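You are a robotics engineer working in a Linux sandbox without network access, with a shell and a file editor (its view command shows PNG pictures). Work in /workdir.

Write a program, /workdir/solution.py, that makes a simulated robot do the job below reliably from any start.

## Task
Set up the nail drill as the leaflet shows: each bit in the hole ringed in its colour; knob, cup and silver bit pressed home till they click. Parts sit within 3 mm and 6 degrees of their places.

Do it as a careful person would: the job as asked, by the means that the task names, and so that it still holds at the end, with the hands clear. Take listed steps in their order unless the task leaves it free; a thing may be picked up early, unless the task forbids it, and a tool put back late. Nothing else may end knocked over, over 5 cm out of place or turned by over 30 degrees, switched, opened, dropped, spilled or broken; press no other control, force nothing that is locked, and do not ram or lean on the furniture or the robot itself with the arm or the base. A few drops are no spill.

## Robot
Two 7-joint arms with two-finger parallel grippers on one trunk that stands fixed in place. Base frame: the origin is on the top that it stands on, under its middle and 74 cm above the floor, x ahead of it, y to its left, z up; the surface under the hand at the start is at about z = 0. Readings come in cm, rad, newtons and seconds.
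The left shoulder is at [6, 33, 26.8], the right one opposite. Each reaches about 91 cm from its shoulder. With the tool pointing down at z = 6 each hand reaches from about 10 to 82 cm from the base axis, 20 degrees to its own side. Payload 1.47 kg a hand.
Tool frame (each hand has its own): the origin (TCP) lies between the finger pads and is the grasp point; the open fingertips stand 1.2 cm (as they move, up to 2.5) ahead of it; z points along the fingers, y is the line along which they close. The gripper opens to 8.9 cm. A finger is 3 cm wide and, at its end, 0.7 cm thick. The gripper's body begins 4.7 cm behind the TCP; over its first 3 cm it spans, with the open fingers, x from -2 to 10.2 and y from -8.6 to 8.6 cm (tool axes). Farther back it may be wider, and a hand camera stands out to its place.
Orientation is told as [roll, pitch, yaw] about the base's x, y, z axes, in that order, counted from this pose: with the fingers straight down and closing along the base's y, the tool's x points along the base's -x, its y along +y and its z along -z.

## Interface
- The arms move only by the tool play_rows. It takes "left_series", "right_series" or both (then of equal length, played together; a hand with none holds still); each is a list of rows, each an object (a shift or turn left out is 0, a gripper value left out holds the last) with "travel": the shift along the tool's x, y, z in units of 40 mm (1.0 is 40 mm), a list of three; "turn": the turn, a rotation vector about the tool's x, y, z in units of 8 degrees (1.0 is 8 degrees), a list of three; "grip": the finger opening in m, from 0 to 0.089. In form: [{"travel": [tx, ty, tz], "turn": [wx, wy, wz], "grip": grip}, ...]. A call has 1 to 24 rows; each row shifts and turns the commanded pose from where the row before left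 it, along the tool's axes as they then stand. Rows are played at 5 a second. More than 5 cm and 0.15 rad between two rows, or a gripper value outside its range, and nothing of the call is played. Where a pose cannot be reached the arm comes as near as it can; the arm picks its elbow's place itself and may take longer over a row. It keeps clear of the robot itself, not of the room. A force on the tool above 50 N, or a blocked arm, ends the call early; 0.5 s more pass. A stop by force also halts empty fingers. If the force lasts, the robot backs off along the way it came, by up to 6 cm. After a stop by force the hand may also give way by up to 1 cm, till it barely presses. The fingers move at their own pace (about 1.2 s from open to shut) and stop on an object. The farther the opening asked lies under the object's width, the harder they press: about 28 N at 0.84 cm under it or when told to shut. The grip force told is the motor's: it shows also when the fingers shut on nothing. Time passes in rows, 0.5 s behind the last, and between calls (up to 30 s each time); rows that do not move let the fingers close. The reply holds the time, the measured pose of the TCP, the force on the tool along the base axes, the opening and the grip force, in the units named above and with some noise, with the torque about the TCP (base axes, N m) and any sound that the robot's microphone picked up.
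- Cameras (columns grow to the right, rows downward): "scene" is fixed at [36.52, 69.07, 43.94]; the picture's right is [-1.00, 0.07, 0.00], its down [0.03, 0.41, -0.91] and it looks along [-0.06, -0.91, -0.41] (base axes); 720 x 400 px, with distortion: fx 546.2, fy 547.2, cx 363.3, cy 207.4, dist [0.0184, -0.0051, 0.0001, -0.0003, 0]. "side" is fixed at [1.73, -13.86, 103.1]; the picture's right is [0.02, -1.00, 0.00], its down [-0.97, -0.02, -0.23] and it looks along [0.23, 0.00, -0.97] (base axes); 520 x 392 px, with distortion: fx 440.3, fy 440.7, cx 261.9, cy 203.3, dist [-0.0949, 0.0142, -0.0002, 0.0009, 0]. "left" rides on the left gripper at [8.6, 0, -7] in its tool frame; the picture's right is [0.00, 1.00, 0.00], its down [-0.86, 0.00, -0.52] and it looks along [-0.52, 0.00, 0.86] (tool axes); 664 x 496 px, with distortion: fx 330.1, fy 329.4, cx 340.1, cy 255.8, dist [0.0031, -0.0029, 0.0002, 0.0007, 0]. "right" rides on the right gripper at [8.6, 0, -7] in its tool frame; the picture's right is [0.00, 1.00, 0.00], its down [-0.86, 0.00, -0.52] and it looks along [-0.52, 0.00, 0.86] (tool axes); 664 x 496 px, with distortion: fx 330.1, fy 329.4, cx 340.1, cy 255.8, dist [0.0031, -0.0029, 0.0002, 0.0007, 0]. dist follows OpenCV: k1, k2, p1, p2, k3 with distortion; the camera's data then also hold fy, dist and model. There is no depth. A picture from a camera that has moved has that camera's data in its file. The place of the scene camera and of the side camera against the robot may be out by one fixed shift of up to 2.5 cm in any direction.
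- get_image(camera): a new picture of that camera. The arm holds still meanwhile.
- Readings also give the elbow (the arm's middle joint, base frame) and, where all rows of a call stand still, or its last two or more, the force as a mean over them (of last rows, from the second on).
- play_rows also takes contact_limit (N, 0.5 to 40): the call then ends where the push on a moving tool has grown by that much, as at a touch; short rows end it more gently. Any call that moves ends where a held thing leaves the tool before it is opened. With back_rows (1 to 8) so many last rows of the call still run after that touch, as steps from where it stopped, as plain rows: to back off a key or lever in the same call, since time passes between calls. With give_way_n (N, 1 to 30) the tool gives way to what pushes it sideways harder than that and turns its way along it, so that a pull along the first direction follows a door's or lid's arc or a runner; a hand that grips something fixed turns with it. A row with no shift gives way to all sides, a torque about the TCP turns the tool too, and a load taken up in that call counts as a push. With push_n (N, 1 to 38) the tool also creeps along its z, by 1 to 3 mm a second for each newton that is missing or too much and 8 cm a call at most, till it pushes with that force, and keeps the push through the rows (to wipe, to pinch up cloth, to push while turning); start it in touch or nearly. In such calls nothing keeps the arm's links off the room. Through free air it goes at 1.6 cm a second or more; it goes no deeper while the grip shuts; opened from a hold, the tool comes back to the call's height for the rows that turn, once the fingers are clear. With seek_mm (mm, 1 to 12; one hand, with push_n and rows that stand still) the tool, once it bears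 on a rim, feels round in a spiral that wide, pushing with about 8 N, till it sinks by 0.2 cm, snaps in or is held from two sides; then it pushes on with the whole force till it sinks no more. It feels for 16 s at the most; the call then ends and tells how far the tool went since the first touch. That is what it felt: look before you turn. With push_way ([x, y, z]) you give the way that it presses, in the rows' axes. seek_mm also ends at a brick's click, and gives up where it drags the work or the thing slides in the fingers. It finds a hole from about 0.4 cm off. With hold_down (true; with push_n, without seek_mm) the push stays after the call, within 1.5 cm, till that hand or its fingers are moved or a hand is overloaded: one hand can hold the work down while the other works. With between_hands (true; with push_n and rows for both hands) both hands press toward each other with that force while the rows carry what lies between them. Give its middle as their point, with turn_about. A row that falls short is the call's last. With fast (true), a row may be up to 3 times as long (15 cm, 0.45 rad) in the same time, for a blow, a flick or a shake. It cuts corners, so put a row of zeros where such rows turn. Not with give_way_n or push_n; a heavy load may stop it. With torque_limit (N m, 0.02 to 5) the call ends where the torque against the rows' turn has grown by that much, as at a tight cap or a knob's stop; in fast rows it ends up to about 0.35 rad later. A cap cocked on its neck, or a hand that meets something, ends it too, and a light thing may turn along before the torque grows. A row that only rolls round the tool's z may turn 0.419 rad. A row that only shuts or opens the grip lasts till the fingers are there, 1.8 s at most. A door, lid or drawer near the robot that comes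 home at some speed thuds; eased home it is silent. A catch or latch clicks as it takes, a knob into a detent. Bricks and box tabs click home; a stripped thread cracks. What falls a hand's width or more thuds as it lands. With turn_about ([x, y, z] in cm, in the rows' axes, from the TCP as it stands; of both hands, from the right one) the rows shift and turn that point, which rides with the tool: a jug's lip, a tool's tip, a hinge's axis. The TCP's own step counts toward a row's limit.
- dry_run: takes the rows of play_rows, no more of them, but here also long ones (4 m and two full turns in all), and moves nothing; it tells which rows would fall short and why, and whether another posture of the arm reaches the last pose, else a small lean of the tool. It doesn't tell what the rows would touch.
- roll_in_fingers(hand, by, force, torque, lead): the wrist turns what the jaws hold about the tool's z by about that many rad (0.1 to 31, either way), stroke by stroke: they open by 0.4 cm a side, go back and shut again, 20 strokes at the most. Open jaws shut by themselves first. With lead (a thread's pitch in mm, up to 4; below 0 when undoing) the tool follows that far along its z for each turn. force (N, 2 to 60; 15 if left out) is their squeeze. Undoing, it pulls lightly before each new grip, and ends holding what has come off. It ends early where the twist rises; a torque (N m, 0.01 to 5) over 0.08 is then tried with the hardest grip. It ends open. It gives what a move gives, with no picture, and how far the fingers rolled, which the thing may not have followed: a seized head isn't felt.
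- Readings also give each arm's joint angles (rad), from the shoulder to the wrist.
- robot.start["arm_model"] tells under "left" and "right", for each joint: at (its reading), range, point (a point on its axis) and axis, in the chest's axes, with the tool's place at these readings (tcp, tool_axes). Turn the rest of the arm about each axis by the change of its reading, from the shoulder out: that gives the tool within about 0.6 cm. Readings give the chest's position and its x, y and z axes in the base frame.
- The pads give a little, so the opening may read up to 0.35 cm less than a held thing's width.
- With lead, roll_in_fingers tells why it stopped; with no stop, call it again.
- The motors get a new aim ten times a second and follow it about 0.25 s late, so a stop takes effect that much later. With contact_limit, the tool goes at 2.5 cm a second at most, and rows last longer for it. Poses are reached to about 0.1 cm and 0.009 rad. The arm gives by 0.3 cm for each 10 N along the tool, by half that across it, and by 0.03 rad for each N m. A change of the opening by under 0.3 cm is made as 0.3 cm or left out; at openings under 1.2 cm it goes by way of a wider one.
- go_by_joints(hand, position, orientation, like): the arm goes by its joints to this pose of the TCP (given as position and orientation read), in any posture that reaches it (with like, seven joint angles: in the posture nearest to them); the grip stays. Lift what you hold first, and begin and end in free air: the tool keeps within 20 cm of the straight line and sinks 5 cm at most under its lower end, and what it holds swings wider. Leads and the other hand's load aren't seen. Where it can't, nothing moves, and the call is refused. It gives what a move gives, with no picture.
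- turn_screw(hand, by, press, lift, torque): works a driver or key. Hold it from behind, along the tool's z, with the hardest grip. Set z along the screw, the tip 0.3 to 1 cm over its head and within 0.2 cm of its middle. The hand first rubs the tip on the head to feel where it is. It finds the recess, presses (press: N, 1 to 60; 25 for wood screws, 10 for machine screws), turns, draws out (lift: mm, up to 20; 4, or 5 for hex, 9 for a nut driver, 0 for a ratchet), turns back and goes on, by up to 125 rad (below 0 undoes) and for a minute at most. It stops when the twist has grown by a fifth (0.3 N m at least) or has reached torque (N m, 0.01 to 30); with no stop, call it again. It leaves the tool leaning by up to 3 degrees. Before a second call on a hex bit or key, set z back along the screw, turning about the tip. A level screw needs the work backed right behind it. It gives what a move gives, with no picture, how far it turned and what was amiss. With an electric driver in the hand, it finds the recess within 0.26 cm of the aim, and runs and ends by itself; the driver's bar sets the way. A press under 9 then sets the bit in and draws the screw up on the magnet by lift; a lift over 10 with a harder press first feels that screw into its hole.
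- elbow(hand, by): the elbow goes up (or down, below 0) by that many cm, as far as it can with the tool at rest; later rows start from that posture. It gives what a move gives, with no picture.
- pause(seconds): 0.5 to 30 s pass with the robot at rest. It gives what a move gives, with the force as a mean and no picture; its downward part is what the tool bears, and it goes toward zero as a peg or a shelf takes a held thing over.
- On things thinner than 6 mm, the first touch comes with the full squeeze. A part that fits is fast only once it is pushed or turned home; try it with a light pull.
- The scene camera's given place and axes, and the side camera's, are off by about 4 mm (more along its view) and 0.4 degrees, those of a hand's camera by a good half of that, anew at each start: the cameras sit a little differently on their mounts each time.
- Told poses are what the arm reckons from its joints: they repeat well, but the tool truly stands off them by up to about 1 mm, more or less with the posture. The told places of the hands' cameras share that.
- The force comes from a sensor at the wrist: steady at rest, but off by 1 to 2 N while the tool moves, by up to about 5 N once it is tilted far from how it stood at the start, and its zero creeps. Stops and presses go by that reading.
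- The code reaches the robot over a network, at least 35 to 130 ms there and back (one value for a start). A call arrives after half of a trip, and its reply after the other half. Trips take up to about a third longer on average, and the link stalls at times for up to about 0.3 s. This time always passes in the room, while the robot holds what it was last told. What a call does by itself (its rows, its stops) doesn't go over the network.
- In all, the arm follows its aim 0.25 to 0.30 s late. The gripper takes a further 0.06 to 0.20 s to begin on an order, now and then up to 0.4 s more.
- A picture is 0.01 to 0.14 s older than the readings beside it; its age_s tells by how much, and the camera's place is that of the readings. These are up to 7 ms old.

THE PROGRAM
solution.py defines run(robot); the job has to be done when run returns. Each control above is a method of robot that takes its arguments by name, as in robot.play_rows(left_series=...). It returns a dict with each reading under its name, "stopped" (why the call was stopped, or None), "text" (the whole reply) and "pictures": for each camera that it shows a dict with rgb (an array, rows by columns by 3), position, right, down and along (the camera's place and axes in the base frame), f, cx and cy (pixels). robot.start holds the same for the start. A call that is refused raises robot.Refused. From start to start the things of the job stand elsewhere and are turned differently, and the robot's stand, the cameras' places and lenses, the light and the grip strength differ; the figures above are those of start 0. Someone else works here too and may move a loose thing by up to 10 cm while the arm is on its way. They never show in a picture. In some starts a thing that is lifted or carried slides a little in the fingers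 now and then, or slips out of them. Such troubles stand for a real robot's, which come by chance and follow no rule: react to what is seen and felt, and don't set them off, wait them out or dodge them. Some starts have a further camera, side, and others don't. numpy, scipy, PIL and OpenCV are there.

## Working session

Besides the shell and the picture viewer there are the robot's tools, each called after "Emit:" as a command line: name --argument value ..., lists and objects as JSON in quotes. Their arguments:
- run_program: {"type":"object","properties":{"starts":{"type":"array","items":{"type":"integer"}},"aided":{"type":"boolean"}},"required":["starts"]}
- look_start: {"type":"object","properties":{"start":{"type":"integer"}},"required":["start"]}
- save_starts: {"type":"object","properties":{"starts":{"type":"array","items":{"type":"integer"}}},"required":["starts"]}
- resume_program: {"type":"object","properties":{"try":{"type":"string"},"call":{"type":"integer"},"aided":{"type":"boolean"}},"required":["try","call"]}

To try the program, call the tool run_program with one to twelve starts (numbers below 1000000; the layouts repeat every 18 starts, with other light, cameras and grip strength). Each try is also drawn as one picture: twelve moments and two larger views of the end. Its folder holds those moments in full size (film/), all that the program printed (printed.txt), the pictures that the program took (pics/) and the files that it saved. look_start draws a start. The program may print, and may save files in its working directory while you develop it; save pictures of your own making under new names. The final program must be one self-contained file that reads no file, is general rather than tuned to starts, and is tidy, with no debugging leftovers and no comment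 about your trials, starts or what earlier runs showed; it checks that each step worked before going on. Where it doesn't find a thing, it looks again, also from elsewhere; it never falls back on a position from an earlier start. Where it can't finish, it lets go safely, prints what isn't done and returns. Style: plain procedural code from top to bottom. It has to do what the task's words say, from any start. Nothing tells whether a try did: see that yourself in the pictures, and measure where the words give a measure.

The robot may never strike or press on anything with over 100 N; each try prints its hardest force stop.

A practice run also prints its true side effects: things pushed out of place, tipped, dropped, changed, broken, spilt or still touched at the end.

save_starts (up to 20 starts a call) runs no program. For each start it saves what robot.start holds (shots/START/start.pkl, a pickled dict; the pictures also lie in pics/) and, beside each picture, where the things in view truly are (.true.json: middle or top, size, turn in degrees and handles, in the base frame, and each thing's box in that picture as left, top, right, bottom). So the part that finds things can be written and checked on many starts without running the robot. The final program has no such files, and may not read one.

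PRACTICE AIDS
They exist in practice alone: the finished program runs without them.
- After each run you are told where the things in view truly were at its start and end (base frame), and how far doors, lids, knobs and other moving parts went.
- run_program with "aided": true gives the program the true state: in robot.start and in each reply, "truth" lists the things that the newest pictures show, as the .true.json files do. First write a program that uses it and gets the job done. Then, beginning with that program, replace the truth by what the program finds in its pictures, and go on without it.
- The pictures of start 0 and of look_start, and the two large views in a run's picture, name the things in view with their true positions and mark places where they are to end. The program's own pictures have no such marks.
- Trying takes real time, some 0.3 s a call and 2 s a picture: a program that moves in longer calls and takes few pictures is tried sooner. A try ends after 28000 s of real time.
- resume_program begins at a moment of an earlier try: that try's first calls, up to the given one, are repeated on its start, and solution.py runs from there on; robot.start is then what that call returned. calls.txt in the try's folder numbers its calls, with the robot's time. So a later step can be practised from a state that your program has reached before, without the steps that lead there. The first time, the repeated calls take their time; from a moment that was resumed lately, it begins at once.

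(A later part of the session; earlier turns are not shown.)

```bash
cd /workdir; cat dev/p8_work.py
```

```text
# ---------------------------------------------------------------- choosing a grip

# Where each part is held: the height on it, how far the fingertips reach past that, and its width there.
GRIPS = {"block": (1.7, 0.55, 5.0), "hood": (4.4, 1.2, 5.7), "knob": (1.05, 0.55, 2.76), "cup": (3.3, 1.0, 3.6),
         "handpiece": (6.3, 0.8, 2.4), "brush": (4.1, 0.8, 1.2), "purple sleeve": (1.45, 0.5, 1.3),
         "orange sleeve": (1.45, 0.5, 1.3), "green bit": (3.3, 0.6, 1.0), "yellow bit": (3.6, 0.75, 1.0),
         "pink bit": (3.05, 0.6, 0.9), "white bit": (3.25, 0.65, 0.8), "silver bit": (3.45, 0.7, 0.7),
         "red bit": (3.2, 0.6, 1.2), "blue bit": (3.15, 0.65, 1.1)}
PAD, GAPE, LET_GO = 3.1, 1.6, 0.7


def seat(holder, spot, mouth, depth, hole=True, click=False):
    """Where a part belongs: in a hole of its holder or over a peg, whose mouth is at the given height."""
    return dict(holder=holder, foot=frame((*spot, mouth - depth)), depth=depth, hole=hole, click=click)


def home(place):
    return W["at"][place["holder"]] @ place["foot"]


def spins(name, count=16):
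    """The turns about its own axis that leave a part the same."""
    count = {"block": 1, "hood": 2}.get(name, count)
    return np.array([frame(turn=Z * 2 * np.pi * i / count) for i in range(count)])


def spun_like(name, pose, like):
    """The same placing of a part, turned about its axis to be as near as can be to another."""
    turn = inv(pose) @ like
    angle = np.arctan2(turn[1, 0] - turn[0, 1], turn[0, 0] + turn[1, 1])
    step = {"base": 2 * np.pi, "block": 2 * np.pi, "hood": np.pi, "rack": np.pi}.get(name, 1e-6)
    return pose @ frame(turn=Z * step * np.round(angle / step))


def is_lying(pose):
    return bool(abs(pose[2, 2]) < 0.7)


def lowest_point(name, pose):
    return apply(pose, model(name)["edge"])[:, 2].min()


def corner_holds(hood):
    """Holds aslant at an upper corner of the overturned hood, by which it is stood on end and from there on its rim."""
    roll = HOOD_ROLLS[np.argmax(np.round((hood @ HOOD_ROLLS)[:, 2, 2]))]
    holds = np.array([roll @ end @ frame((6.9, 0, 4.6), Y * (np.pi + tilt)) @ frame(turn=Z * flip)
                      for tilt, flip in np.radians([(33, 180), (35, 0), (45, 0)]) for end in spins("hood")])
    return holds, 2.0 * ((hood @ holds)[:, 2, 0] < 0), hood[None], GRIPS["hood"][2]


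def manners(name, pose):
    """The manners of holding that are tried on a part that is hemmed in."""
    return ("usual", "askew", "by its ends") if is_lying(pose) and model(name)["reach"] < 4 else ("usual", "askew")


def end_holds(name, pose):
    """Holds straight from above with a finger at either end of a lying part, down to the pads' edge."""
    top = model(name)["edge"][:, 2].max()
    middle = middle_of(name, pose)
    above = middle[2] - lowest_point(name, pose)
    shifts = [(along, 0, min(above - 0.08, 1.0) - fingertip(top)) for along in (0, -0.7, 0.7, -1.2, 1.2)]
    heading = np.arctan2(pose[1, 2], pose[0, 2])
    tools = [frame(middle, rot(Z * (heading + side)) @ TOOL_DOWN) for side in (-np.pi / 2, np.pi / 2)]
    holds = np.array([inv(pose) @ tool @ frame(shift) for tool in tools for shift in shifts])
    return holds, 3 + np.abs(np.tile(shifts, (2, 1))[:, 0]), pose[None], top


def ways_to_hold(name, pose, manner):
    """Tool poses in a part's own frame, what each costs, the part's poses that they apply to, and its width in them.

    The manner askew takes a part off its middle, or slantwise, so that it turns as the fingers shut.
    """
    if name == "hood" and pose[2, 2] < 0.7:
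        return corner_holds(pose)
    if manner == "by its ends":
        return end_holds(name, pose)
    (height, deep, width), makeshift = GRIPS[kind(name)], manner == "askew"
    holds, costs = [], []

    def add(height, tilt, along, deep, flip, cost):
        for twist in (-0.7, -0.35, 0.35, 0.7) if makeshift and is_lying(pose) and width < 2 else (0,):
            slant = frame(Z * height, X * twist) @ frame(turn=Y * (np.pi - tilt))
            holds.append(slant @ frame((-along, 0, deep - fingertip(width)), Z * flip))
            costs.append(cost + 8 * abs(twist))

    if pose[2, 2] > 0.7:
        for tilt in np.radians([-22, 22, -35, 35] if makeshift else [0, -15, 15, -30, 30, -45]):
            for flip in (0, np.pi) if name == "block" else (0,):
                add(height + 0.7 * abs(tilt) * makeshift, tilt, -np.sign(tilt) * makeshift, deep, flip, 4 * abs(tilt))
        for along in (-6, -4.1, 4.1, 6) if makeshift and width > 4 else ():
            for flip in (0, np.pi):
                add(height, 0, along, deep, flip, abs(along) / 2)
    if pose[2, 2] < -0.7:
        for tilt, along in ((122, 0), (211, -0.4)):
            add(0.3 * height, np.radians(tilt), along, 0.5 * deep, 0, 1)
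    if holds:
        return np.array(holds), np.array(costs), pose @ spins(name), width
    pose = axis_frame(pose[:3, 3], pose[:3, 2])
    above = apply(pose, Z * height)[2] - lowest_point(name, pose) - (0.3 if width > 2 else 0.05)
    deep = min(deep, 0.65 * above)
    for lean in np.radians([-45, -30, -18, -8, 8, 16, 24, 32, 40, 48, 56]):
        sine = abs(np.sin(lean))
        inset = (above + 0.33 * (sine + np.cos(lean) - 1) - deep * np.cos(lean)) / sine
        along, tilt = np.sign(lean) * (min(inset, 2.2) - PAD / 2), np.arccos(pose[2, 2]) - lean
        for flip in (0, np.pi) if inset > 0.4 else ():
            add(height, tilt, along, deep, flip, 0.5 * (flip == 0))
            if lean < -0.2 and not name.endswith("bit"):
                add(height / 3, tilt, along, deep, flip, 2)
            if inset > 1.1 and width < 2:
                add(height, tilt, np.sign(lean) * (0.6 - PAD / 2), deep, flip, 1.5)
    return np.array(holds), np.array(costs), pose[None], width


def best_paths(hand, paths, width, slabs, extra, work=np.zeros(3)):
    """The cost, the path and the first posture of the best path in each row; those that have failed cost more."""
    cost = hand_costs(paths.reshape(-1, *paths.shape[2:]), width, slabs).reshape(paths.shape[:2]) + extra
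    for tool in W["failed"][hand]:
        off = np.linalg.norm((paths[:, :, 1] - tool)[..., :3, :] * (1, 1, 1, 0.15), axis=(2, 3))
        cost += 3 * np.exp(-(off / 0.6) ** 2)
    q, fits = np.zeros((*cost.shape, 7)), np.isfinite(cost)
    if fits.any():
        strain, q[fits] = postures(hand, paths[fits], slabs, idle_posture(other_hand(hand), work))
        cost[fits] += strain
    rows, best = np.arange(len(cost)), cost.argmin(1)
    return cost[rows, best], paths[rows, best], q[rows, best]


def pick_paths(poses, holds, length=4.5):
    """For each hold and each pose of a part: the tool above it, and at it.

    The hand comes aslant from a lying part's foot, and to a part on the table by one of the columns.
    """
    tools, upright = poses[None] @ holds[:, None], poses[0, 2, 2] > 0.7
    by_column = gaps(poses[0, :3, 3] * (1, 1, 0) + 4 * Z, KEEP_OUT) < 5 and not (upright and poses[0, 2, 3] > 0.2)
    aslant = (holds[:, 2, 2] > 0.4)[:, None, None] & is_lying(poses[0]) | by_column
    back = np.where(aslant, -tools[..., :3, 2], poses[0, :3, 2] if upright else Z)
    return np.stack([shifted(tools, length * back), tools], 2)


def short_by(name, holds, place):
    """How far short of its seat a part has to be let go, for the fingers to stay clear."""
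    corners = [(x, 0, fingertip(GRIPS[kind(name)][2]) - 0.33) for x in (0.33 - PAD / 2, PAD / 2 - 0.33)]
    tips = apply(holds, corners)[..., 2].min(1) - 0.33
    return np.maximum(0, place["depth"] * place["hole"] + 0.25 - tips)


def plan_placing(hand, name, holds, place):
    """For each hold, the best way down to the seat: cost, tool poses and first posture."""
    short = short_by(name, holds, place)
    heights = np.c_[0 * short + place["depth"] + (5.5 if name == "hood" else 4.5), short]
    paths = shifted(np.repeat((home(place) @ spins(name)[None] @ holds[:, None])[:, :, None], 2, 2),
                    heights[:, None, :, None] * home(place)[:3, 2])
    makeshift = (np.abs(holds[:, 0, 3]) > 4) | (np.abs(holds[:, 2, 1]) > 0.8)
    extra = np.where((short > place["depth"] - 0.45) | makeshift, np.inf, 2 * short)
    watcher = unit((W["arm"][other_hand(hand)]["point"][0] - home(place)[:3, 3])[:2])
    askew = 1 - np.abs(paths[:, :, 0, :2, 1] @ watcher)
    eyes, mouth = (paths[:, :, 1] @ W["mount"][hand])[..., :3, 3], apply(home(place), Z * (place["depth"] + 0.4))
    blind = blocked(eyes.reshape(-1, 3), mouth, occluders((name,))).any(1).reshape(askew.shape)
    return best_paths(hand, paths, GRIPS[kind(name)][2] + LET_GO, obstacles((name,)), extra[:, None] + askew + blind)


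def plan_fetch(name, pose, place, manner="usual"):
    """The hand, the hold and the opening with which a part can both be taken and be brought to its seat."""
    holds, costs, poses, width = ways_to_hold(name, pose, manner)
    length = 4.5 if manner == "usual" else 7.5
    ways, slabs, plans = pick_paths(poses, holds, length), obstacles((name,)), []
    tools = ways[:, :, 1].reshape(-1, 4, 4)
    for opening in (width + GAPE, width + GAPE / 2):
        free = hand_gaps(tools, width, slabs)[1] > 0.03
        if manner == "askew":
            free &= hand_gaps(tools, opening, slabs_of(name, pose))[1] > 0.03
        extra = np.where(free.reshape(ways.shape[:2]), costs[:, None], np.inf) + 1.5 * (opening < width + GAPE)
        for hand in HANDS:
            cost, paths, q = best_paths(hand, ways, opening, slabs, extra, pose[:3, 3])
            fits = np.isfinite(cost)
            if place and fits.any():
                cost[fits] += plan_placing(hand, name, holds[fits], place)[0]
            best = cost.argmin()
            plans.append(dict(cost=cost[best], hand=hand, hold=holds[best], path=paths[best], q=q[best],
                              opening=opening, span=width, length=length))
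        if min(plan["cost"] for plan in plans) < 5 or gaps(middle_of(name, pose), slabs) > 6:
            break
    return min(plans, key=lambda plan: plan["cost"])


def plan_roll(name):
    """The hand, the way down onto a lying part's top and the stroke that rolls it to where there is more room."""
    pose, slabs, (height, _, width) = W["at"][name], obstacles((name,)), GRIPS[kind(name)]
    skin, paths, strokes, gains = apply(pose, model(name)["skin"]), [], [], []
    beside = [one for one in slabs if gaps(middle_of(name, pose) + 0.5 * Z, [one]) < 12]
    for way in np.outer((1, -1), unit(np.cross(pose[:3, 2], Z))):
        for lead in (1.0, 0.5, 0, -0.4):
            for turn in (0, np.pi):
                top = apply(pose, Z * height) + Z * (width / 2 + 0.3 + fingertip(0))
                tool = frame(top - lead * way, rot(Z * (np.arctan2(way[1], way[0]) + turn)) @ TOOL_DOWN)
                stroke = 2 * (1.15 + lead) * way
                room = [gaps(skin + share * stroke + 0.5 * Z, beside or slabs).clip(0, 4).mean() for share in (0, 0.5)]
                free = np.isfinite(hand_costs(shifted(np.array([[shifted(tool, 7 * Z), tool]]), stroke), 0, slabs)[0])
                paths.append([[shifted(tool, 7 * Z), tool]])
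                strokes.append(stroke)
                gains.append([room[1] - room[0] if free and room[1] > room[0] else -np.inf])
    plans = []
    for hand in HANDS:
        cost, ways, q = best_paths(hand, np.array(paths), 0, slabs, -10 * np.array(gains), pose[:3, 3])
        best = cost.argmin()
        plans.append(dict(cost=cost[best], hand=hand, path=ways[best], q=q[best], stroke=strokes[best]))
    return min(plans, key=lambda plan: plan["cost"])


def rest_for(name, hold):
    """How a part in that hold is best left on the table: so that the hand comes from above."""
    if name == "hood":
        on_rim, on_end = resting_poses(name)
        rests = [on_rim, *(on_end @ spins(name)), *(on_rim @ HOOD_ROLLS)]
    else:
        kinds = {is_lying(rest): rest for rest in resting_poses(name)[::-1]
                 if lowest_point(name, rest) < 0.1 and rest[2, 2] > -0.7}
        rests = sorted((rest @ roll for rest in kinds.values() for roll in spins(name, 72)),
                       key=lambda rest: (rest @ hold)[2, 2])
    return next((rest for rest in rests if (rest @ hold)[2, 2] < -0.45), np.eye(4))


def plan_aside(hand, name, place):
    """The way down to a bare spot of the table where the held part can be left and then be taken for its seat."""
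    hold, slabs, dice = inv(W["held"][hand][1]), obstacles((name,)), W["dice"]
    room = np.minimum(gaps(GROUND, slabs), 2 * ndimage.distance_transform_edt(W["table"])).astype(np.float32)
    liking = np.minimum(room, 14) - 0.3 * np.linalg.norm(GROUND - (35, 0, 0), axis=2) + dice.normal(0, 3, room.shape)
    spots = GROUND[room > 7][np.argsort(-liking[room > 7])[:12]] * (1, 1, 0)
    rest = rest_for(name, hold)
    place = None if name == "hood" and rest[2, 2] < 0.7 else place
    poses = np.reshape([frame(spot, Z * yaw) @ rest for spot in spots for yaw in np.arange(8) * np.pi / 4], (-1, 4, 4))
    poses = poses[sample(room, (apply(poses, model(name)["skin"]) - GROUND[0, 0])[..., :2] / 2).min(1) > 4]
    plans = []
    if len(poses):
        balls = hand_balls(W["span"] + LET_GO)
        below = np.max(balls[:, 3] - apply(rest @ hold, balls[:, :3])[:, 2])
        tools = shifted(poses @ hold, Z * np.clip(below, 0.15, 0.6))
        paths = np.stack([shifted(tools, 4.5 * Z), tools], 1)[:, None]
        cost, paths, q = best_paths(hand, paths, W["span"] + LET_GO, slabs, 0)
        for i in np.argsort(cost + dice.random(len(cost)))[:min(12, np.isfinite(cost).sum())]:
            plans.append(dict(cost=cost[i] + plan_fetch(name, poses[i], place)["cost"], path=paths[i], q=q[i]))
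            if plans[-1]["cost"] < 4:
                break
    return min(plans, key=lambda plan: plan["cost"], default=dict(cost=np.inf))
```

```bash
cd /workdir; cat dev/p9_job.py
```

```text
# ---------------------------------------------------------------- taking a part

def review(view, wanted):
    """Measures the wanted part anew, and follows any other thing that has been moved."""
    for name, pose in list(W["at"].items()):
        if name not in W["in"] and name not in (wanted, "leaflet", "rest"):
            skip = (name,) + BENEATH.get(name, ())
            score, weight = judge([view], name, pose, skip)
            if weight[0] > 1 and (score[0] < 0.2 or name == W["in"].get(wanted)):
                moved = search([view], name, near=middle_of(name, pose), radius=11, least=0.45, loyalty=1.3)
                log("review", name, score, weight, pp(pose), "->", None if moved is None else pp(moved))  #DEV
                if moved is not None:
                    found_at(name, moved)
    middle, holder, pose = middle_of(wanted, W["at"][wanted]), W["in"].get(wanted), None
    if holder == "rack":
        along = apply(inv(W["at"]["rack"]), middle)[0]
        pose = search_rack([view], wanted, [min(RACK_SLOTS, key=lambda x: abs(x - along))], 0.14)
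    if pose is None:
        holder, pose = None, search([view], wanted, near=middle, radius=2)
    if pose is None:
        W["last seen"][wanted] = middle
        pose = search([view], wanted, near=middle, radius=11)
    log("recheck", wanted, round(max(one[0] for one in W["found"]), 2), pp(W["at"][wanted]), "->", None if pose is None else pp(pose))  #DEV
    if pose is None and np.linalg.norm(middle - W["missed at"]) < 0.7:
        return  # It has been found here anew from elsewhere, so it is this picture that shows it badly.
    if pose is None:
        W["missed at"] = middle
        forget(wanted, middle)
        raise Trouble(f"the {wanted} is not where it was")
    if wanted == "hood" and wanted in W["last seen"]:
        pose = by_red_band([view], pose, W["at"][wanted])
    if has_like_ends(wanted, pose):
        if W["score"] < W["sure of ends"] and pose[:3, 2] @ W["at"][wanted][:3, 2] < -0.7:
            pose = reversed_pose(wanted, pose)
        W["sure of ends"] = max(W["sure of ends"], W["score"])
    found_at(wanted, pose, holder)


def forget(name, near):
    W["at"].pop(name, None)
    W["in"].pop(name, None)
    W["last seen"][name], W["views"], W["sure of ends"] = near, [], 0
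    W["unseen"][:] = 1


def is_held(hand):
    return abs(W["width"][hand] - W["span"] + 0.1) < 0.45


def squared(name, grip):
    """The grip once the fingers have turned the part along their faces; a ball stays as it is."""
    axis, pivot = grip[:3, 2], apply(grip, Z * GRIPS[kind(name)][0])
    if name == "blue bit" or abs(axis[1]) > 0.9:
        return grip
    return frame(pivot, np.cross(axis, unit(axis * (1, 0, 1)))) @ frame(-pivot) @ grip


def roll_clear(name):
    """Rolls a lying part that the fingers cannot get round away from what hems it in, under their shut tips."""
    plan = plan_roll(name)
    log("roll", name, plan["hand"], round(plan["cost"], 1), plan["stroke"], pp(plan["path"][1]))  #DEV
    if not np.isfinite(plan["cost"]):
        raise Trouble(f"there is no way to take the {name}")
    hand, tool, stroke = plan["hand"], plan["path"][1], plan["stroke"]
    W["trying"] = hand, tool
    park(other_hand(hand), tool[:3, 3])
    set_width(hand, 0)
    travel(hand, plan["q"])
    move(hand, (shifted(tool, Z * 1.5), 1.5))
    move(hand, (tool, 0.4), (shifted(tool, Z * -0.7), 0.12), contact_limit=3)
    log("roll landing", W["tool"][hand][:3, 3] - tool[:3, 3])  #DEV
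    if W["tool"][hand][2, 3] < tool[2, 3] + 0.2:
        rows = rows_between(W["tool"][hand], shifted(W["tool"][hand], stroke), 0.25)
        play(hand, [{}] * 2 + rows + [{}] * 2, push_n=4)
        W["at"][name] = shifted(W["at"][name], stroke / 2)
    rise_clear(hand, 7)
    set_width(hand, OPEN)


def fetch(name, place):
    """Takes up a part so that it can be brought to its place."""
    for count in range(5):
        plan = plan_fetch(name, W["at"][name], place)
        if plan["cost"] > 9:
            others = [plan_fetch(name, W["at"][name], None, manner) for manner in manners(name, W["at"][name])]
            plan = min([plan] + others, key=lambda one: one["cost"] + 5 * (one is not plan))
        hand, opening = plan["hand"], plan["opening"]
        log("plan", name, hand, round(plan["cost"], 1), round(opening, 1), pp(plan["hold"]))  #DEV
        if not np.isfinite(plan["cost"]):
            if count and is_lying(W["at"][name]):
                roll_clear(name)
            if not look_closely(middle_of(name, W["at"][name]), circle(0.8, 5 + count), 17):
                raise Trouble(f"there is no way to take the {name}")
            review(W["views"][-1], name)
            continue
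        W["trying"] = hand, plan["path"][1]
        park(other_hand(hand), W["at"][name][:3, 3])
        if abs(W["width"][hand] - opening) > 0.3:
            set_width(hand, opening)
        travel(hand, plan["q"])
        review(look(hand), name)
        pose = spun_like(name, W["at"][name], plan["path"][1] @ inv(plan["hold"]))
        path = pick_paths(pose[None], plan["hold"][None], plan["length"])[0]
        near = np.linalg.norm(path[0, 1, :3, 3] - plan["path"][1, :3, 3]) < 1.5
        if near and np.linalg.norm(turn_between(path[0, 1], plan["path"][1])) < 0.2 and np.isfinite(
                hand_costs(path, opening, obstacles((name,)))[0]):
            break
    else:
        raise Trouble(f"the {name} cannot be come at")
    above, tool = path[0]
    W["span"], touch = plan["span"], is_lying(pose) and plan["span"] < 2
    move(hand, (between(above, tool, 0.25), 1.5))
    last_leg = (shifted(tool, Z * -0.4), 0.12) if touch else (tool, 0.2)
    reply = move(hand, (shifted(tool, Z * 0.6), 0.5), last_leg, contact_limit=5)
    log("pick landing", W["tool"][hand][:3, 3] - tool[:3, 3])  #DEV
    if W["tool"][hand][2, 3] > tool[2, 3] + 0.4:
        move(hand, (above, 1.5))
        raise Trouble(f"the fingers met something over the {name}: {reply['stopped']}")
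    grip = inv(W["tool"][hand]) @ pose
    set_width(hand, 0)
    if not is_held(hand):
        set_width(hand, opening)
        move(hand, (above, 1.5))
        raise Trouble(f"the fingers did not close on the {name}")
    W["held"][hand], W["sure of ends"] = (name, squared(name, between(inv(plan["hold"]), grip, 0.5))), 0
    del W["at"][name]
    W["in"].pop(name, None)
    rise = above[:3, 3] - tool[:3, 3]
    steady(move(hand, (shifted(W["tool"][hand], 0.35 * rise), 0.5), (shifted(W["tool"][hand], rise), 1.5)), name)


def steady(reply, name):
    if reply["stopped"]:
        raise Trouble(f"stopped with the {name}: {reply['stopped']}")


def rise_clear(hand, height):
    """Straight up; the first step takes up what the arm has given under a push."""
    tool = W["tool"][hand]
    move(hand, (shifted(tool, Z * 1.4), 1.5))
    move(hand, (shifted(W["tool"][hand], Z * (tool[2, 3] + height - W["tool"][hand][2, 3])), 1.5))


def lay_aside(hand, name, place):
    """Leaves the held part on the table, where it can be taken in a better way."""
    plan = plan_aside(hand, name, place)
    if not np.isfinite(plan["cost"]):
        raise Trouble(f"there is no room to lay the {name} down")
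    log("aside", name, round(plan["cost"], 1), pp(plan["path"][1]))  #DEV
    W["trying"] = hand, plan["path"][1]
    carry(hand, plan["q"])
    set_down(hand, plan["path"][1])


def set_down(hand, tool):
    """Lowers the held part until it touches, and leaves it there."""
    move(hand, (shifted(tool, Z * 0.7), 0.4), (shifted(tool, Z * -0.5), 0.12), contact_limit=4)
    name, grip = W["held"].pop(hand)
    found_at(name, W["tool"][hand] @ grip)
    W["last seen"][name] = W["at"][name][:3, 3]
    set_width(hand, W["span"] + LET_GO)
    rise_clear(hand, 5)


# ---------------------------------------------------------------- measuring a part against its seat

def watch(hand, name, place, high, low, anew=False):
    """Brings the other hand's camera to where it sees the part and its seat from a second side, or from a new one.

    The working hand will go between the tool poses high and low.
    """
    before = (W["tool"][other_hand(hand)] @ W["mount"][other_hand(hand)])[:3, 3]
    pose, mouth = shifted(home(place), high[:3, 3] - low[:3, 3]), apply(home(place), Z * place["depth"])
    own = (high @ W["mount"][hand])[:3, 3] - mouth
    distance = 18 + 1.1 * model(name)["reach"]
    slabs, eyes, costs = hand_slabs(high, W["width"][hand]) + occluders(), [], []
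    points = np.vstack([pose[:3, 3], mouth + 0.2 * Z, apply(pose, model(name)["skin"])])
    for bearing in np.arange(20) * np.pi / 10:
        for rise, farther in ((0.35, 0), (0.55, 0), (0.8, 0), (0.45, 8), (0.7, 8)):
            eyes.append(mouth + (distance + farther) * (rot(Z * bearing) @ rot(-Y * rise) @ X))
            unseen = blocked(points, eyes[-1], slabs).any(1)
            across = abs(np.sin(bearing - np.arctan2(own[1], own[0])))
            costs.append(6 * unseen[2:].mean() + 4 * unseen[:2].sum() + 5 * (1 - across) ** 1.5 + farther / 5
                         + anew * np.clip(12 - 0.8 * np.linalg.norm(eyes[-1] - before), 0, 8))
    tools = np.concatenate([viewpoints(other_hand(hand), eye, mouth + 1.5 * Z, 8) for eye in eyes])
    sink = low[:3, 3] - W["tool"][hand][:3, 3]
    wrist = arm_balls(hand, link_poses(hand, W["q"][hand]))[0, WRIST_BALL:]
    reserved = hand_slabs(low, W["width"][hand]) + [post(ball + sink - 4 * Z, ball, 4.5) for ball in wrist]
    crossed = np.maximum(0, SIDE[hand] * (apply(tools, [-25 * Z])[:, 0, 1] - mouth[1]))
    if not stand_at(other_hand(hand), tools, np.repeat(costs, 8) + crossed / 8, reserved):
        print(f"the {name} is watched by one camera only")
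    log("watch cost", round(costs[np.linalg.norm(np.array(eyes) - (W["tool"][other_hand(hand)] @ W["mount"][other_hand(hand)])[:3, 3], axis=1).argmin()], 1), "of", round(min(costs), 1))  #DEV


def tool_for(hand, place, height, aim=(0, 0)):
    """The tool pose that holds the part square over its seat, at a height."""
    name, grip = W["held"][hand]
    return spun_like(name, home(place), W["tool"][hand] @ grip) @ frame((*aim, height)) @ inv(grip)


def height_over(hand, place):
    return (inv(home(place)) @ W["tool"][hand] @ W["held"][hand][1])[2, 3]


def track(views, name, pose, axes, slack, stray, others, tries, enough=0.72):
    """Fits a thing from its expected pose and from others round it; gives the best and how well that is borne out.

    Slack tells how far it is likely to be off along and about the axes, and stray how far after a mishap.
    """
    found = []
    for count in range(tries):
        off = W["dice"].normal(0, stray) * (count > 1)
        start = axes @ frame(off[:3], off[3:]) @ inv(axes) @ pose
        fitted, borne, total = fit(views, name, start, np.divide(stray if count else slack, 3), axes,
                                   others=others, spans=(10, 6, 3, 2))
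        colour, seen = np.hstack([agreement(view, name, fitted[None], 0 * open_pixels(view), others) for view in views])
        score = borne * (colour @ seen / (seen.sum() + 0.01)) ** 0.5 * min(1, total / 60)
        change = inv(axes) @ fitted @ inv(pose) @ axes
        surprise = np.sum((np.r_[change[:3, 3], turn_between(np.eye(4), change)] / np.add(slack, 0.003)) ** 2)
        found.append((score * (0.8 + 0.2 * np.exp(-surprise / 8)) * (0.95 if count else 1), score, fitted))
        if count == 0 and found[0][0] > enough:
            break
    _, score, fitted = max(found, key=lambda one: one[0])
    log("    track", name, round(score, 2), "of", len(found), "first", round(found[0][1], 2), "moved", (inv(axes) @ fitted @ inv(pose) @ axes)[:3, 3], np.degrees(turn_between(pose, fitted) @ axes[:3, :3]))  #DEV
    return fitted, score


def look_at_seat(hand, name, place, pose):
    """Pictures of both hands' cameras, brought into accord by how each shows the part's holder."""
    views = [{**look(one), "shadow": 0.8} for one in (hand, other_hand(hand))]
    holder, shape = ("base", "base with cup") if place["holder"] == "cup" else (place["holder"],) * 2
    others = occluders((holder, place["holder"], name)) + slabs_of(name, pose) * (name != "hood")
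    axes = W["at"][holder] @ frame(model(holder)["middle"])
    slack = np.array((0.2, 0.2, 0.2, 0.03, 0.03, 0) if holder == "handpiece" else (0.2, 0.2, 0.15, 0, 0, 0.02))
    seen, score = track(views, shape, W["at"][holder], axes, slack, 3 * slack, others, 5)
    if score < 0.25:
        seen = search(views, "base", 2, W["at"]["base"][:3, 3], 11)
        if seen is not None:
            found_at("base", seen)
        raise Trouble(f"the {holder} is not where it was")
    mouth = seen @ inv(W["at"][holder]) @ home(place) @ frame(Z * place["depth"])
    own = align([(views[0], shape, seen)], (0.06, 0.06, 0.06, 0.002, 0.002, 0.002), mouth, others, (4, 3, 2))[0]
    place_at(holder, shifted(seen, (own @ mouth - mouth)[:3, 3]))
    slack = np.array((0.2, 0.2, 0.2, 0.008, 0.008, 0.008))
    seen = track(views[1:], shape, W["at"][holder], views[1]["camera"], slack, 1.5 * slack, others, 6)[0]
    log("    view shifts", (own @ mouth - mouth)[:3, 3], (seen @ inv(W["at"][holder]) @ mouth - mouth)[:3, 3])  #DEV
    views[1]["camera"] = W["at"][holder] @ inv(seen) @ views[1]["camera"]
    return views


def shows_closed_end(views, cup):
    """Whether the pictures show the cup's upper end, and no dark mouth in it."""
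    centre, rim = (apply(cup, circle(radius) + 4.4 * Z) for radius in (0.6, 1.47))
    darker = []
    for view in views:
        covered = hidden(view, centre, occluders(("cup",))) | (sample(view["free"], project(view, centre)) < 0.5)
        if not covered.any() and unit(view["camera"][:3, 3] - centre[0]) @ cup[:3, 2] > 0.2:
            inner, outer = (np.median(sample(shades(view), project(view, ring))[:, 0]) for ring in (centre, rim))
            darker.append(outer - inner)
    log("  mouth", np.round(darker, 2))  #DEV
    return max(darker, default=1) < 0.4


def upended(name, pose):
    return pose @ frame(2 * model(name)["middle"], np.pi * X)


def measure_grip(hand, place, least=0.3, first=False):
    """Finds how the part sits in the fingers; tells how well the pictures bear that out."""
    name, grip = W["held"][hand]
    if not is_held(hand):
        raise Trouble(f"the {name} left the fingers")
    pose, angular = W["tool"][hand] @ grip, name in ("block", "hood")
    views = look_at_seat(hand, name, place, pose)
    axes, slack = pose @ frame(Z * GRIPS[kind(name)][0]), (0.1, 0.06, 0.1, 0.02, 0.035, 0.015 * angular)
    stray, tries, enough = (0.3, 0.15, 0.4, 0.06, 0.1, 0.03 * angular), 12, 0.72
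    if name == "blue bit":
        slack, stray, tries, enough = (0.1, 0.06, 0.1, 0.12, 0.12, 0), (0.1, 0.05, 0.1, 0.2, 0.15, 0), 30, 0.85
    seen, score = track(views, name, pose, axes, slack, stray, occluders(), tries, enough)
    if score < 0.42:
        wide = track(views, name, pose, axes, slack, (0.7, 0.15, 0.8, 0.15, 0.45, 0.03 * angular), occluders(), 40)
        if wide[1] > max(0.45, score + 0.13):
< truncated lines 285-294 >
...led, np.inf
    keep(views, [(name, seen), (place["holder"], W["at"][place["holder"]])])  #DEV
    if score > least:
        if name == "cup" and shows_closed_end(views, seen):
            seen = upended(name, seen)
        if name == "hood" and name in W["last seen"]:
            seen = by_red_band(views, seen, seen)
        W["held"][hand] = name, inv(W["tool"][hand]) @ seen
    log("  part vs seat", round(score, 2), pp(inv(home(place)) @ W["tool"][hand] @ W["held"][hand][1]))  #DEV
    return score


def off_axis(hand, place):
    """How far the held part's foot is off the seat's axis."""
    foot = apply(inv(home(place)) @ W["tool"][hand] @ W["held"][hand][1], [0 * Z, Z])
    return np.linalg.norm(foot[:, :2], axis=1).max()


def has_slid(hand, grip):
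    """Whether the held part sits so unlike an earlier grip that its way has to be planned anew."""
    change = inv(grip) @ W["held"][hand][1]
    return change[2, 2] < 0.985 or np.linalg.norm(change[:3, 3]) > 1.2


def measure_seated(hand, name, place):
    """Finds a part that has been let go at its seat; tells how high it stands over it."""
    angular = name in ("block", "hood")
    slack, stray = (0.1, 0.1, 0.15, 0.03, 0.03, 0.01 * angular), (0.15, 0.15, 0.5, 0.06, 0.06, 0.02 * angular)
    for least in (0.45, 0.4, 0.35):
        views = look_at_seat(hand, name, place, W["at"][name])
        axes = W["at"][name] @ frame(Z * place["depth"])
        seen, score = track(views, name, W["at"][name], axes, slack, stray, occluders((name,)), 10)
        keep(views, [(name, seen), (place["holder"], W["at"][place["holder"]])])  #DEV
        log("PLACED", name, round(score, 2), pp(inv(home(place)) @ seen))  #DEV
        offset = inv(home(place)) @ seen
        if name == "cup" and score > 0.3 and shows_closed_end(views, seen):
            found_at(name, upended(name, seen))
            raise Trouble("the cup stands upside down")
        if score > least and np.linalg.norm(apply(offset, Z * place["depth"])[:2]) < 0.4:
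            W["at"][name] = seen if name == "handpiece" else frame(seen[:3, 3], Z * yaw_of(seen))
            return offset[2, 3] + angular * max(0, 7.5 * abs(offset[2, 0]) - 0.1)
        if least > 0.35:
            watch(hand, name, place, W["tool"][hand], shifted(W["tool"][hand], -4.5 * Z), anew=True)
    forget(name, seen[:3, 3])
    raise Trouble(f"the {name} is not seen in its place")


# ---------------------------------------------------------------- putting a part in its place

def bring_over(hand, name, place, limit):
    """Carries a part over its seat, with the other hand watching; if that costs over the limit, it is laid aside."""
    for _ in range(3):
        grip = W["held"][hand][1]
        cost, paths, q = plan_placing(hand, name, inv(grip)[None], place)
        if cost[0] > limit:
            break
        W["trying"] = hand, paths[0, 1]
        carry(hand, q[0])
        for anew in (False, True):
            watch(hand, name, place, tool_for(hand, place, place["depth"] + 0.7), tool_for(hand, place, 0), anew)
            if measure_grip(hand, place, first=True) > 0.35:
                break
        path = np.array([[tool_for(hand, place, place["depth"] + 4.5), tool_for(hand, place, lowest(hand, place))]])
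        if not has_slid(hand, grip) and np.isfinite(hand_costs(path, W["width"][hand] + LET_GO, obstacles((name,)))[0]):
            return steady(move(hand, (tool_for(hand, place, place["depth"] + 4), 0.8)), name)
    lay_aside(hand, name, place)
    raise Trouble(f"the {name} has to be taken anew")


def lowest(hand, place):
    """How near to its seat the held part can be brought."""
    name, grip = W["held"][hand]
    return short_by(name, inv(grip)[None], place)[0]


def downward(hand, place):
    return (W["tool"][hand][:3, :3].T @ -home(place)[:3, 2]).tolist()


def insert(hand, name, place):
    """Lowers a part into or onto its seat by feel, aiming anew where it lands on the rim."""
    depth, slim, grip = place["depth"], name.endswith("bit"), W["held"][hand][1]
    aims = np.array([(0, 0), (0, 0), (0, 0), (1, 0), (-1, 0), (0, 0.8), (0, -0.8)]) * (0.15 if slim else 0.06)
    for count, aim in enumerate(aims[:3] if name in W["last seen"] and not slim else aims):
        if count == 2:
            watch(hand, name, place, tool_for(hand, place, depth + 0.7), tool_for(hand, place, 0), anew=True)
        for _ in range(3):
            if has_slid(hand, grip):
                raise Trouble(f"the {name} has slid in the fingers")
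            if move(hand, (tool_for(hand, place, depth + 0.8), 0.5), contact_limit=6)["stopped"] == "out of reach":
                raise Trouble(f"the arm does not get the {name} to its place")
            measure_grip(hand, place)
            if off_axis(hand, place) < 0.2:
                break
        end = lowest(hand, place) if lowest(hand, place) > 0.2 else -0.25
        legs = [(depth + 0.35, 0.25), (max(depth - 0.5, end), 0.12)]
        legs += [(height, step) for height, step in ((end + 0.55, 0.3), (end, 0.12)) if height < depth - 0.5]
        move(hand, *[(tool_for(hand, place, height, aim), step) for height, step in legs], contact_limit=7)
        log("  inserted to", round(height_over(hand, place), 2), "short", round(lowest(hand, place), 2), "of", depth, pp(inv(home(place)) @ W["tool"][hand] @ W["held"][hand][1]))  #DEV
        if height_over(hand, place) > depth - 0.3 and is_held(hand) and not slim:
            reply = play(hand, [{}] * 4, push_n=8, seek_mm=3, push_way=downward(hand, place))
            log("  sought to", round(height_over(hand, place), 2), pp(inv(home(place)) @ W["tool"][hand] @ W["held"][hand][1]), said(reply))  #DEV
        if height_over(hand, place) < depth - 0.3:
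            hidden_in_seat = measure_grip(hand, place, 0.45) <= 0.45
            if hidden_in_seat or off_axis(hand, place) < 0.4 and height_over(hand, place) < depth - 0.2:
                return
        rise_clear(hand, max(1.4, depth + 0.6 - height_over(hand, place)))
    raise Trouble(f"the {name} does not go in")


def press_on_top(hand, name, place, force):
    """Pushes a part that stands in its seat with the fingertips."""
    width, pose = max(0.0, GRIPS[kind(name)][2] - 1.3) * (name == "cup"), home(place)
    top = apply(W["at"][name], Z * model(name)["edge"][:, 2].max())
    holds = np.array([frame(turn=Y * (np.pi - tilt)) @ frame(-Z * fingertip(width)) for tilt in (0, -0.1, 0.1)])
    paths = pick_paths(frame(top + 0.3 * Z, pose[:3, :3]) @ spins(name), holds)
    cost, paths, q = best_paths(hand, paths, width, obstacles((name,)), np.array([[0], [1], [1]]))
    if np.isfinite(cost.min()):
        park(other_hand(hand))
        travel(hand, q[cost.argmin()])
        set_width(hand, width)
        tool = paths[cost.argmin(), 1]
        move(hand, (shifted(tool, Z * 0.3), 0.5), (shifted(tool, Z * -0.8), 0.12), contact_limit=4)
        reply = play(hand, [{}] * 8, push_n=force, push_way=downward(hand, place))
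        log("  pressed on top", force, W["tool"][hand][:3, 3] - tool[:3, 3], said(reply)[1:])  #DEV
        rise_clear(hand, 4)
        set_width(hand, GRIPS[kind(name)][2] + GAPE)
        watch(hand, name, place, W["tool"][hand], W["tool"][hand])


def deliver(hand, name, place):
    """Puts the held part home, lets go and checks it; one that stands proud is pushed again."""
    clicks = W["clicks"]
    insert(hand, name, place)
    for force in (10, 18, 28):
        if hand in W["held"]:
            for push in (22, 34) if place["click"] else (force,):
                if W["clicks"] == clicks if place["click"] else height_over(hand, place) > lowest(hand, place) + 0.2:
                    reply = play(hand, [{}] * 8, push_n=push, push_way=downward(hand, place))
                    log("  pressed", push, "to", round(height_over(hand, place), 2), said(reply)[1:])  #DEV
            short, grip = lowest(hand, place), W["held"].pop(hand)[1]
            found_at(name, spun_like(name, home(place), W["tool"][hand] @ grip), place["holder"])
            set_width(hand, GRIPS[kind(name)][2] + LET_GO)
            rise_clear(hand, 6.5 if name in ("hood", "handpiece") else 4.5)
        else:
            press_on_top(hand, name, place, force + 10)
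        proud = measure_seated(hand, name, place)
        if place["click"] and W["clicks"] > clicks and proud < 0.3:
            return place_at(name, home(place))
        if not place["click"] and proud < 0.2:
            return
        if force < 28 and not place["click"]:
            tool = shifted(W["at"][name] @ inv(grip), Z * max(0, short - proud))
            move(hand, (shifted(tool, Z * 3.5), 1.5))
            move(hand, (tool, 0.3), contact_limit=5)
            set_width(hand, 0)
            W["held"][hand] = name, inv(W["tool"][hand]) @ W["at"].pop(name)
    W["faults"].append(f"the {name} is not pressed home")


def recover():
    """Lifts a held part clear after a mishap, and notes if it has left the fingers."""
    for hand, (name, _) in list(W["held"].items()):
        set_width(hand, 0)
        if not is_held(hand):
            forget(name, W["tool"][hand][:3, 3])
            del W["held"][hand]
            set_width(hand, W["span"] + GAPE)
        if free_room(hand, W["q"][hand], obstacles((name,)))[0] < 2.5:
            rise_clear(hand, 6)


def locate(name, doubted):
    """Looks for a part unless its place is known; where that is doubted, first anywhere else."""
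    if doubted and name in W["at"]:
        W["mistaken"] = [(name, middle_of(name, W["at"][name]))]
        forget(name, W["mistaken"][0][1])
    hunt([name], W["last seen"].get(name, W["at"]["base"][:3, 3]), 15)
    if name not in W["at"] and W["mistaken"]:
        forget(name, W["mistaken"].pop()[1])
        locate(name, False)
    return name in W["at"]


def set_in(name, place):
    """Gets one part into its place, in several attempts if need be; a hold that has failed twice is given up."""
    W.update({"failed": {hand: [] for hand in HANDS}, "mistaken": [], "sure of ends": 0, "missed at": np.inf})
    taken = 0
    for attempt in range(12):
        try:
            if not W["held"]:
                if attempt == 4 and name in W["at"]:
                    forget(name, W["at"][name][:3, 3])
                if not locate(name, attempt == 7):
                    return W["faults"].append(f"the {name} is not found")
                taken = attempt
                fetch(name, place)
            hand = next(iter(W["held"]))
            bring_over(hand, name, place, 9 + 2 * attempt if (attempt - taken) % 3 < 2 else -1)
            return deliver(hand, name, place)
        except (Trouble, W["robot"].Refused) as trouble:
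            log("TROUBLE", trouble)  #DEV
            print(trouble)
            if "trying" in W:
                hand, tool = W.pop("trying")
                W["failed"][hand].append(tool)
            recover()
    raise Trouble(f"the {name} could not be set in")


def ring_colours(view, block):
    """The colour of each ring on the block at a pose, in the order of the holes; None if they are not all there."""
    rings = np.c_[HOLES, [BLOCK_TOP] * len(HOLES)][:, None] + circle(0.55)
    pixels = project(view, apply(fit([view], "block", block, ON_TOP)[0], rings))
    tints = np.median(sample(shades(view), pixels), axis=1)[:, 1:]
    unlike = np.linalg.norm(tints[:, None] - [COLOURS[colour][1:3] for colour in RINGS], axis=2)
    holes, chosen = linear_sum_assignment(unlike ** 2)
    log("rings", [RINGS[i] for i in chosen], unlike[holes, chosen], tints.ravel())  #DEV
    return [RINGS[i] for i in chosen] if unlike[holes, chosen].max() < 0.6 else None


def read_rings():
    """The seat of each bit, by the colours of the rings; a block that sits the wrong way round is turned."""
    for turn in (0, 0.4, 0.2):
        block, sides = W["at"].get("block"), circle(1, 8) @ rot(Z * turn).T
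        if block is not None and look_closely(apply(block, Z * BLOCK_TOP), sides, 22):
            colours = ring_colours(W["views"][-1], block)
            if colours:
                return {colour + " bit": seat("block", hole, BLOCK_TOP, 1.5) for colour, hole in zip(colours, HOLES)}
            if ring_colours(W["views"][-1], reversed_pose("block", block)):
                found_at("block", reversed_pose("block", block))
                set_in("block", SEATS["block"])
    raise Trouble("the rings on the block cannot be read")


def let_go_safely():
    """Puts down whatever is still held."""
    for hand, (name, grip) in list(W["held"].items()):
        try:
            lay_aside(hand, name, None)
        except Trouble:
            set_down(hand, shifted(W["tool"][hand], -Z * lowest_point(name, W["tool"][hand] @ grip)))


SEATS = {"block": seat("base", RECESS, BASE_TOP, 0.6),
         "orange sleeve 1": seat("block", PEGS[0], BLOCK_TOP + 1.4, 1.4, hole=False),
         "purple sleeve 1": seat("block", PEGS[2], BLOCK_TOP + 1.4, 1.4, hole=False),
         "orange sleeve 2": seat("block", PEGS[1], BLOCK_TOP + 1.4, 1.4, hole=False),
         "purple sleeve 2": seat("block", PEGS[3], BLOCK_TOP + 1.4, 1.4, hole=False),
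         "hood": seat("block", (0, 0), BLOCK_TOP, 1.4, hole=False),
         "knob": seat("base", SHAFT, BASE_TOP + 1, 0.95, hole=False, click=True),
         "brush": seat("base", BRUSH_HOLE, BASE_TOP, 1.8),
         "cup": seat("base", WELL, BASE_TOP, 0.8, click=True),
         "handpiece": seat("cup", (0, 0), 4.4, 4),
         "silver bit": seat("handpiece", (0, 0), 12, 1.6, click=True)}
BITS = ["red bit", "blue bit", "green bit", "yellow bit", "pink bit", "white bit"]


def run(robot):
    steps, seats = ["block"] + BITS + list(SEATS)[1:], dict(SEATS)
    if not resumed(robot):  #DEV
        begin(robot)
    else:  #DEV
        steps = W.get("steps") or [name for name in steps if name not in W["done"]]  #DEV
        seats.update(W.get("seats") or {c + " bit": seat("block", HOLES[i], BLOCK_TOP, 1.5) for i, c in enumerate("green yellow pink blue white red".split())}, **SEATS)  #DEV
    try:
        if not RESUME:  #DEV
            survey()
            steps[1:7] = sorted(BITS, key=lambda name: not is_lying(W["at"].get(name, np.eye(4))))
        while steps:
            W["steps"], W["seats"] = steps, seats  #DEV
            checkpoint()  #DEV
            if steps[0] not in seats:
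                seats.update(read_rings())
            if seats[steps[0]]["holder"] not in W["at"]:
                raise Trouble(f"the {steps[0]} has nothing to go into")
            set_in(steps[0], seats[steps[0]])
            steps.pop(0)
        for hand in HANDS:
            park(hand)
    except (Trouble, robot.Refused) as trouble:
        W["faults"].append(str(trouble))
        let_go_safely()
    except Exception:  #DEV
        log(_tb.format_exc())  #DEV
    faults = W["faults"] + [f"the {name} is not set in" for name in steps]
    print("Not done: " + "; ".join(faults) if faults else "The nail drill is set up.")
    log("END", faults[:3], len(faults))  #DEV
```

```bash
cd /workdir; ls runs/034_start120 | head -20; ls runs/034_start120/pics | wc -l; ls runs/034_start120/film; head -30 runs/034_start120/calls.txt; wc -l runs/034_start120/calls.txt; ls shots; cat dev/build.sh; ls dev
```

```text
calls.txt
film
film.png
pics
printed.txt
solution.py
356
00_0s.png
01_40s.png
02_117s.png
03_153s.png
04_200s.png
05_255s.png
06_354s.png
07_440s.png
08_543s.png
09_675s.png
10_930s.png
11_1088s.png
1 1.6 s play_rows
2 1.7 s get_image
3 3.4 s play_rows
4 3.5 s get_image
5 5.0 s play_rows
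6 5.1 s get_image
7 7.0 s play_rows
8 20.2 s play_rows
9 20.3 s get_image
10 21.9 s play_rows
11 22.1 s get_image
12 23.3 s play_rows
13 23.4 s get_image
14 25.3 s play_rows
15 39.6 s go_by_joints
16 41.9 s go_by_joints
17 43.0 s go_by_joints
18 43.1 s get_image
19 45.5 s go_by_joints
20 47.6 s go_by_joints
21 48.8 s go_by_joints
22 48.9 s get_image
23 50.4 s go_by_joints
24 50.5 s get_image
25 52.1 s go_by_joints
26 52.2 s get_image
27 60.6 s go_by_joints
28 62.5 s go_by_joints
29 93.9 s go_by_joints
30 96.4 s go_by_joints
603 runs/034_start120/calls.txt
0
1
10
11
12
13
14
15
16
17
2
3
4
5
6
7
8
9
#!/bin/bash
cd /workdir; cat dev/p[0-9]_*.py dev/log.py $1 > solution.py; python -m pyflakes solution.py 2>/dev/null; python -c "import ast;ast.parse(open('solution.py').read())"
ba.py
base.py
blk.py
build.sh
cache_24.pkl
cache_25.pkl
cache_26.pkl
cache_27.pkl
cache_28.pkl
cache_29.pkl
cache_31.pkl
carry.py
clean.py
cs.py
drops.pkl
drops.py
drops0.pkl
e1.py
e2.py
e3.py
e4.py
e5.py
e6.py
e91.py
e92.py
e93.py
ed.py
env.py
fake.py
fin.py
final.py
ks.py
last.py
layouts0.pkl
lg.sh
lint.py
log.py
mont.py
p1_kin.py
p2_models.py
p3_plan.py
p4_cam.py
p5_fit.py
p6_find.py
p7_survey.py
p8_work.py
p9_job.py
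plot.py
prof.py
rect.py
refusals.pkl
res.sh
rv.py
seg.sh
slips.py
t1.py
t10.py
t11.py
t12.py
t13.py
t14.py
t15.py
t16.py
t17.py
t18.py
t19.py
t2.py
t20.py
t21.py
t22.py
t23.py
t24.py
t25.py
t26.py
t27.py
t28.py
t29.py
t3.py
t30.py
t31.py
t32.py
t33.py
t34.py
t35.py
t36.py
t37.py
t38.py
t39.py
t4.py
t40.py
t41.py
t42.py
t43.py
t44.py
t45.py
t46.py
t47.py
t48.py
t49.py
t5.py
t50.py
t51.py
t52.py
t53.py
t54.py
t55.py
t56.py
t57.py
t6.py
t60.py
t61.py
t62.py
t63.py
t64.py
t65.py
t66.py
t67.py
t68.py
t69.py
t7.py
t70.py
t71.py
t72.py
t73.py
t74.py
t8.py
t80.py
t80b.py
t81.py
t82.py
t83.py
t9.py
t90.py
t94.py
t95.py
t96.py
t_ik.py
tr.py
vw.py
x1.py
x2.py
x3.py
x4.py
x5.py
x6.py
```

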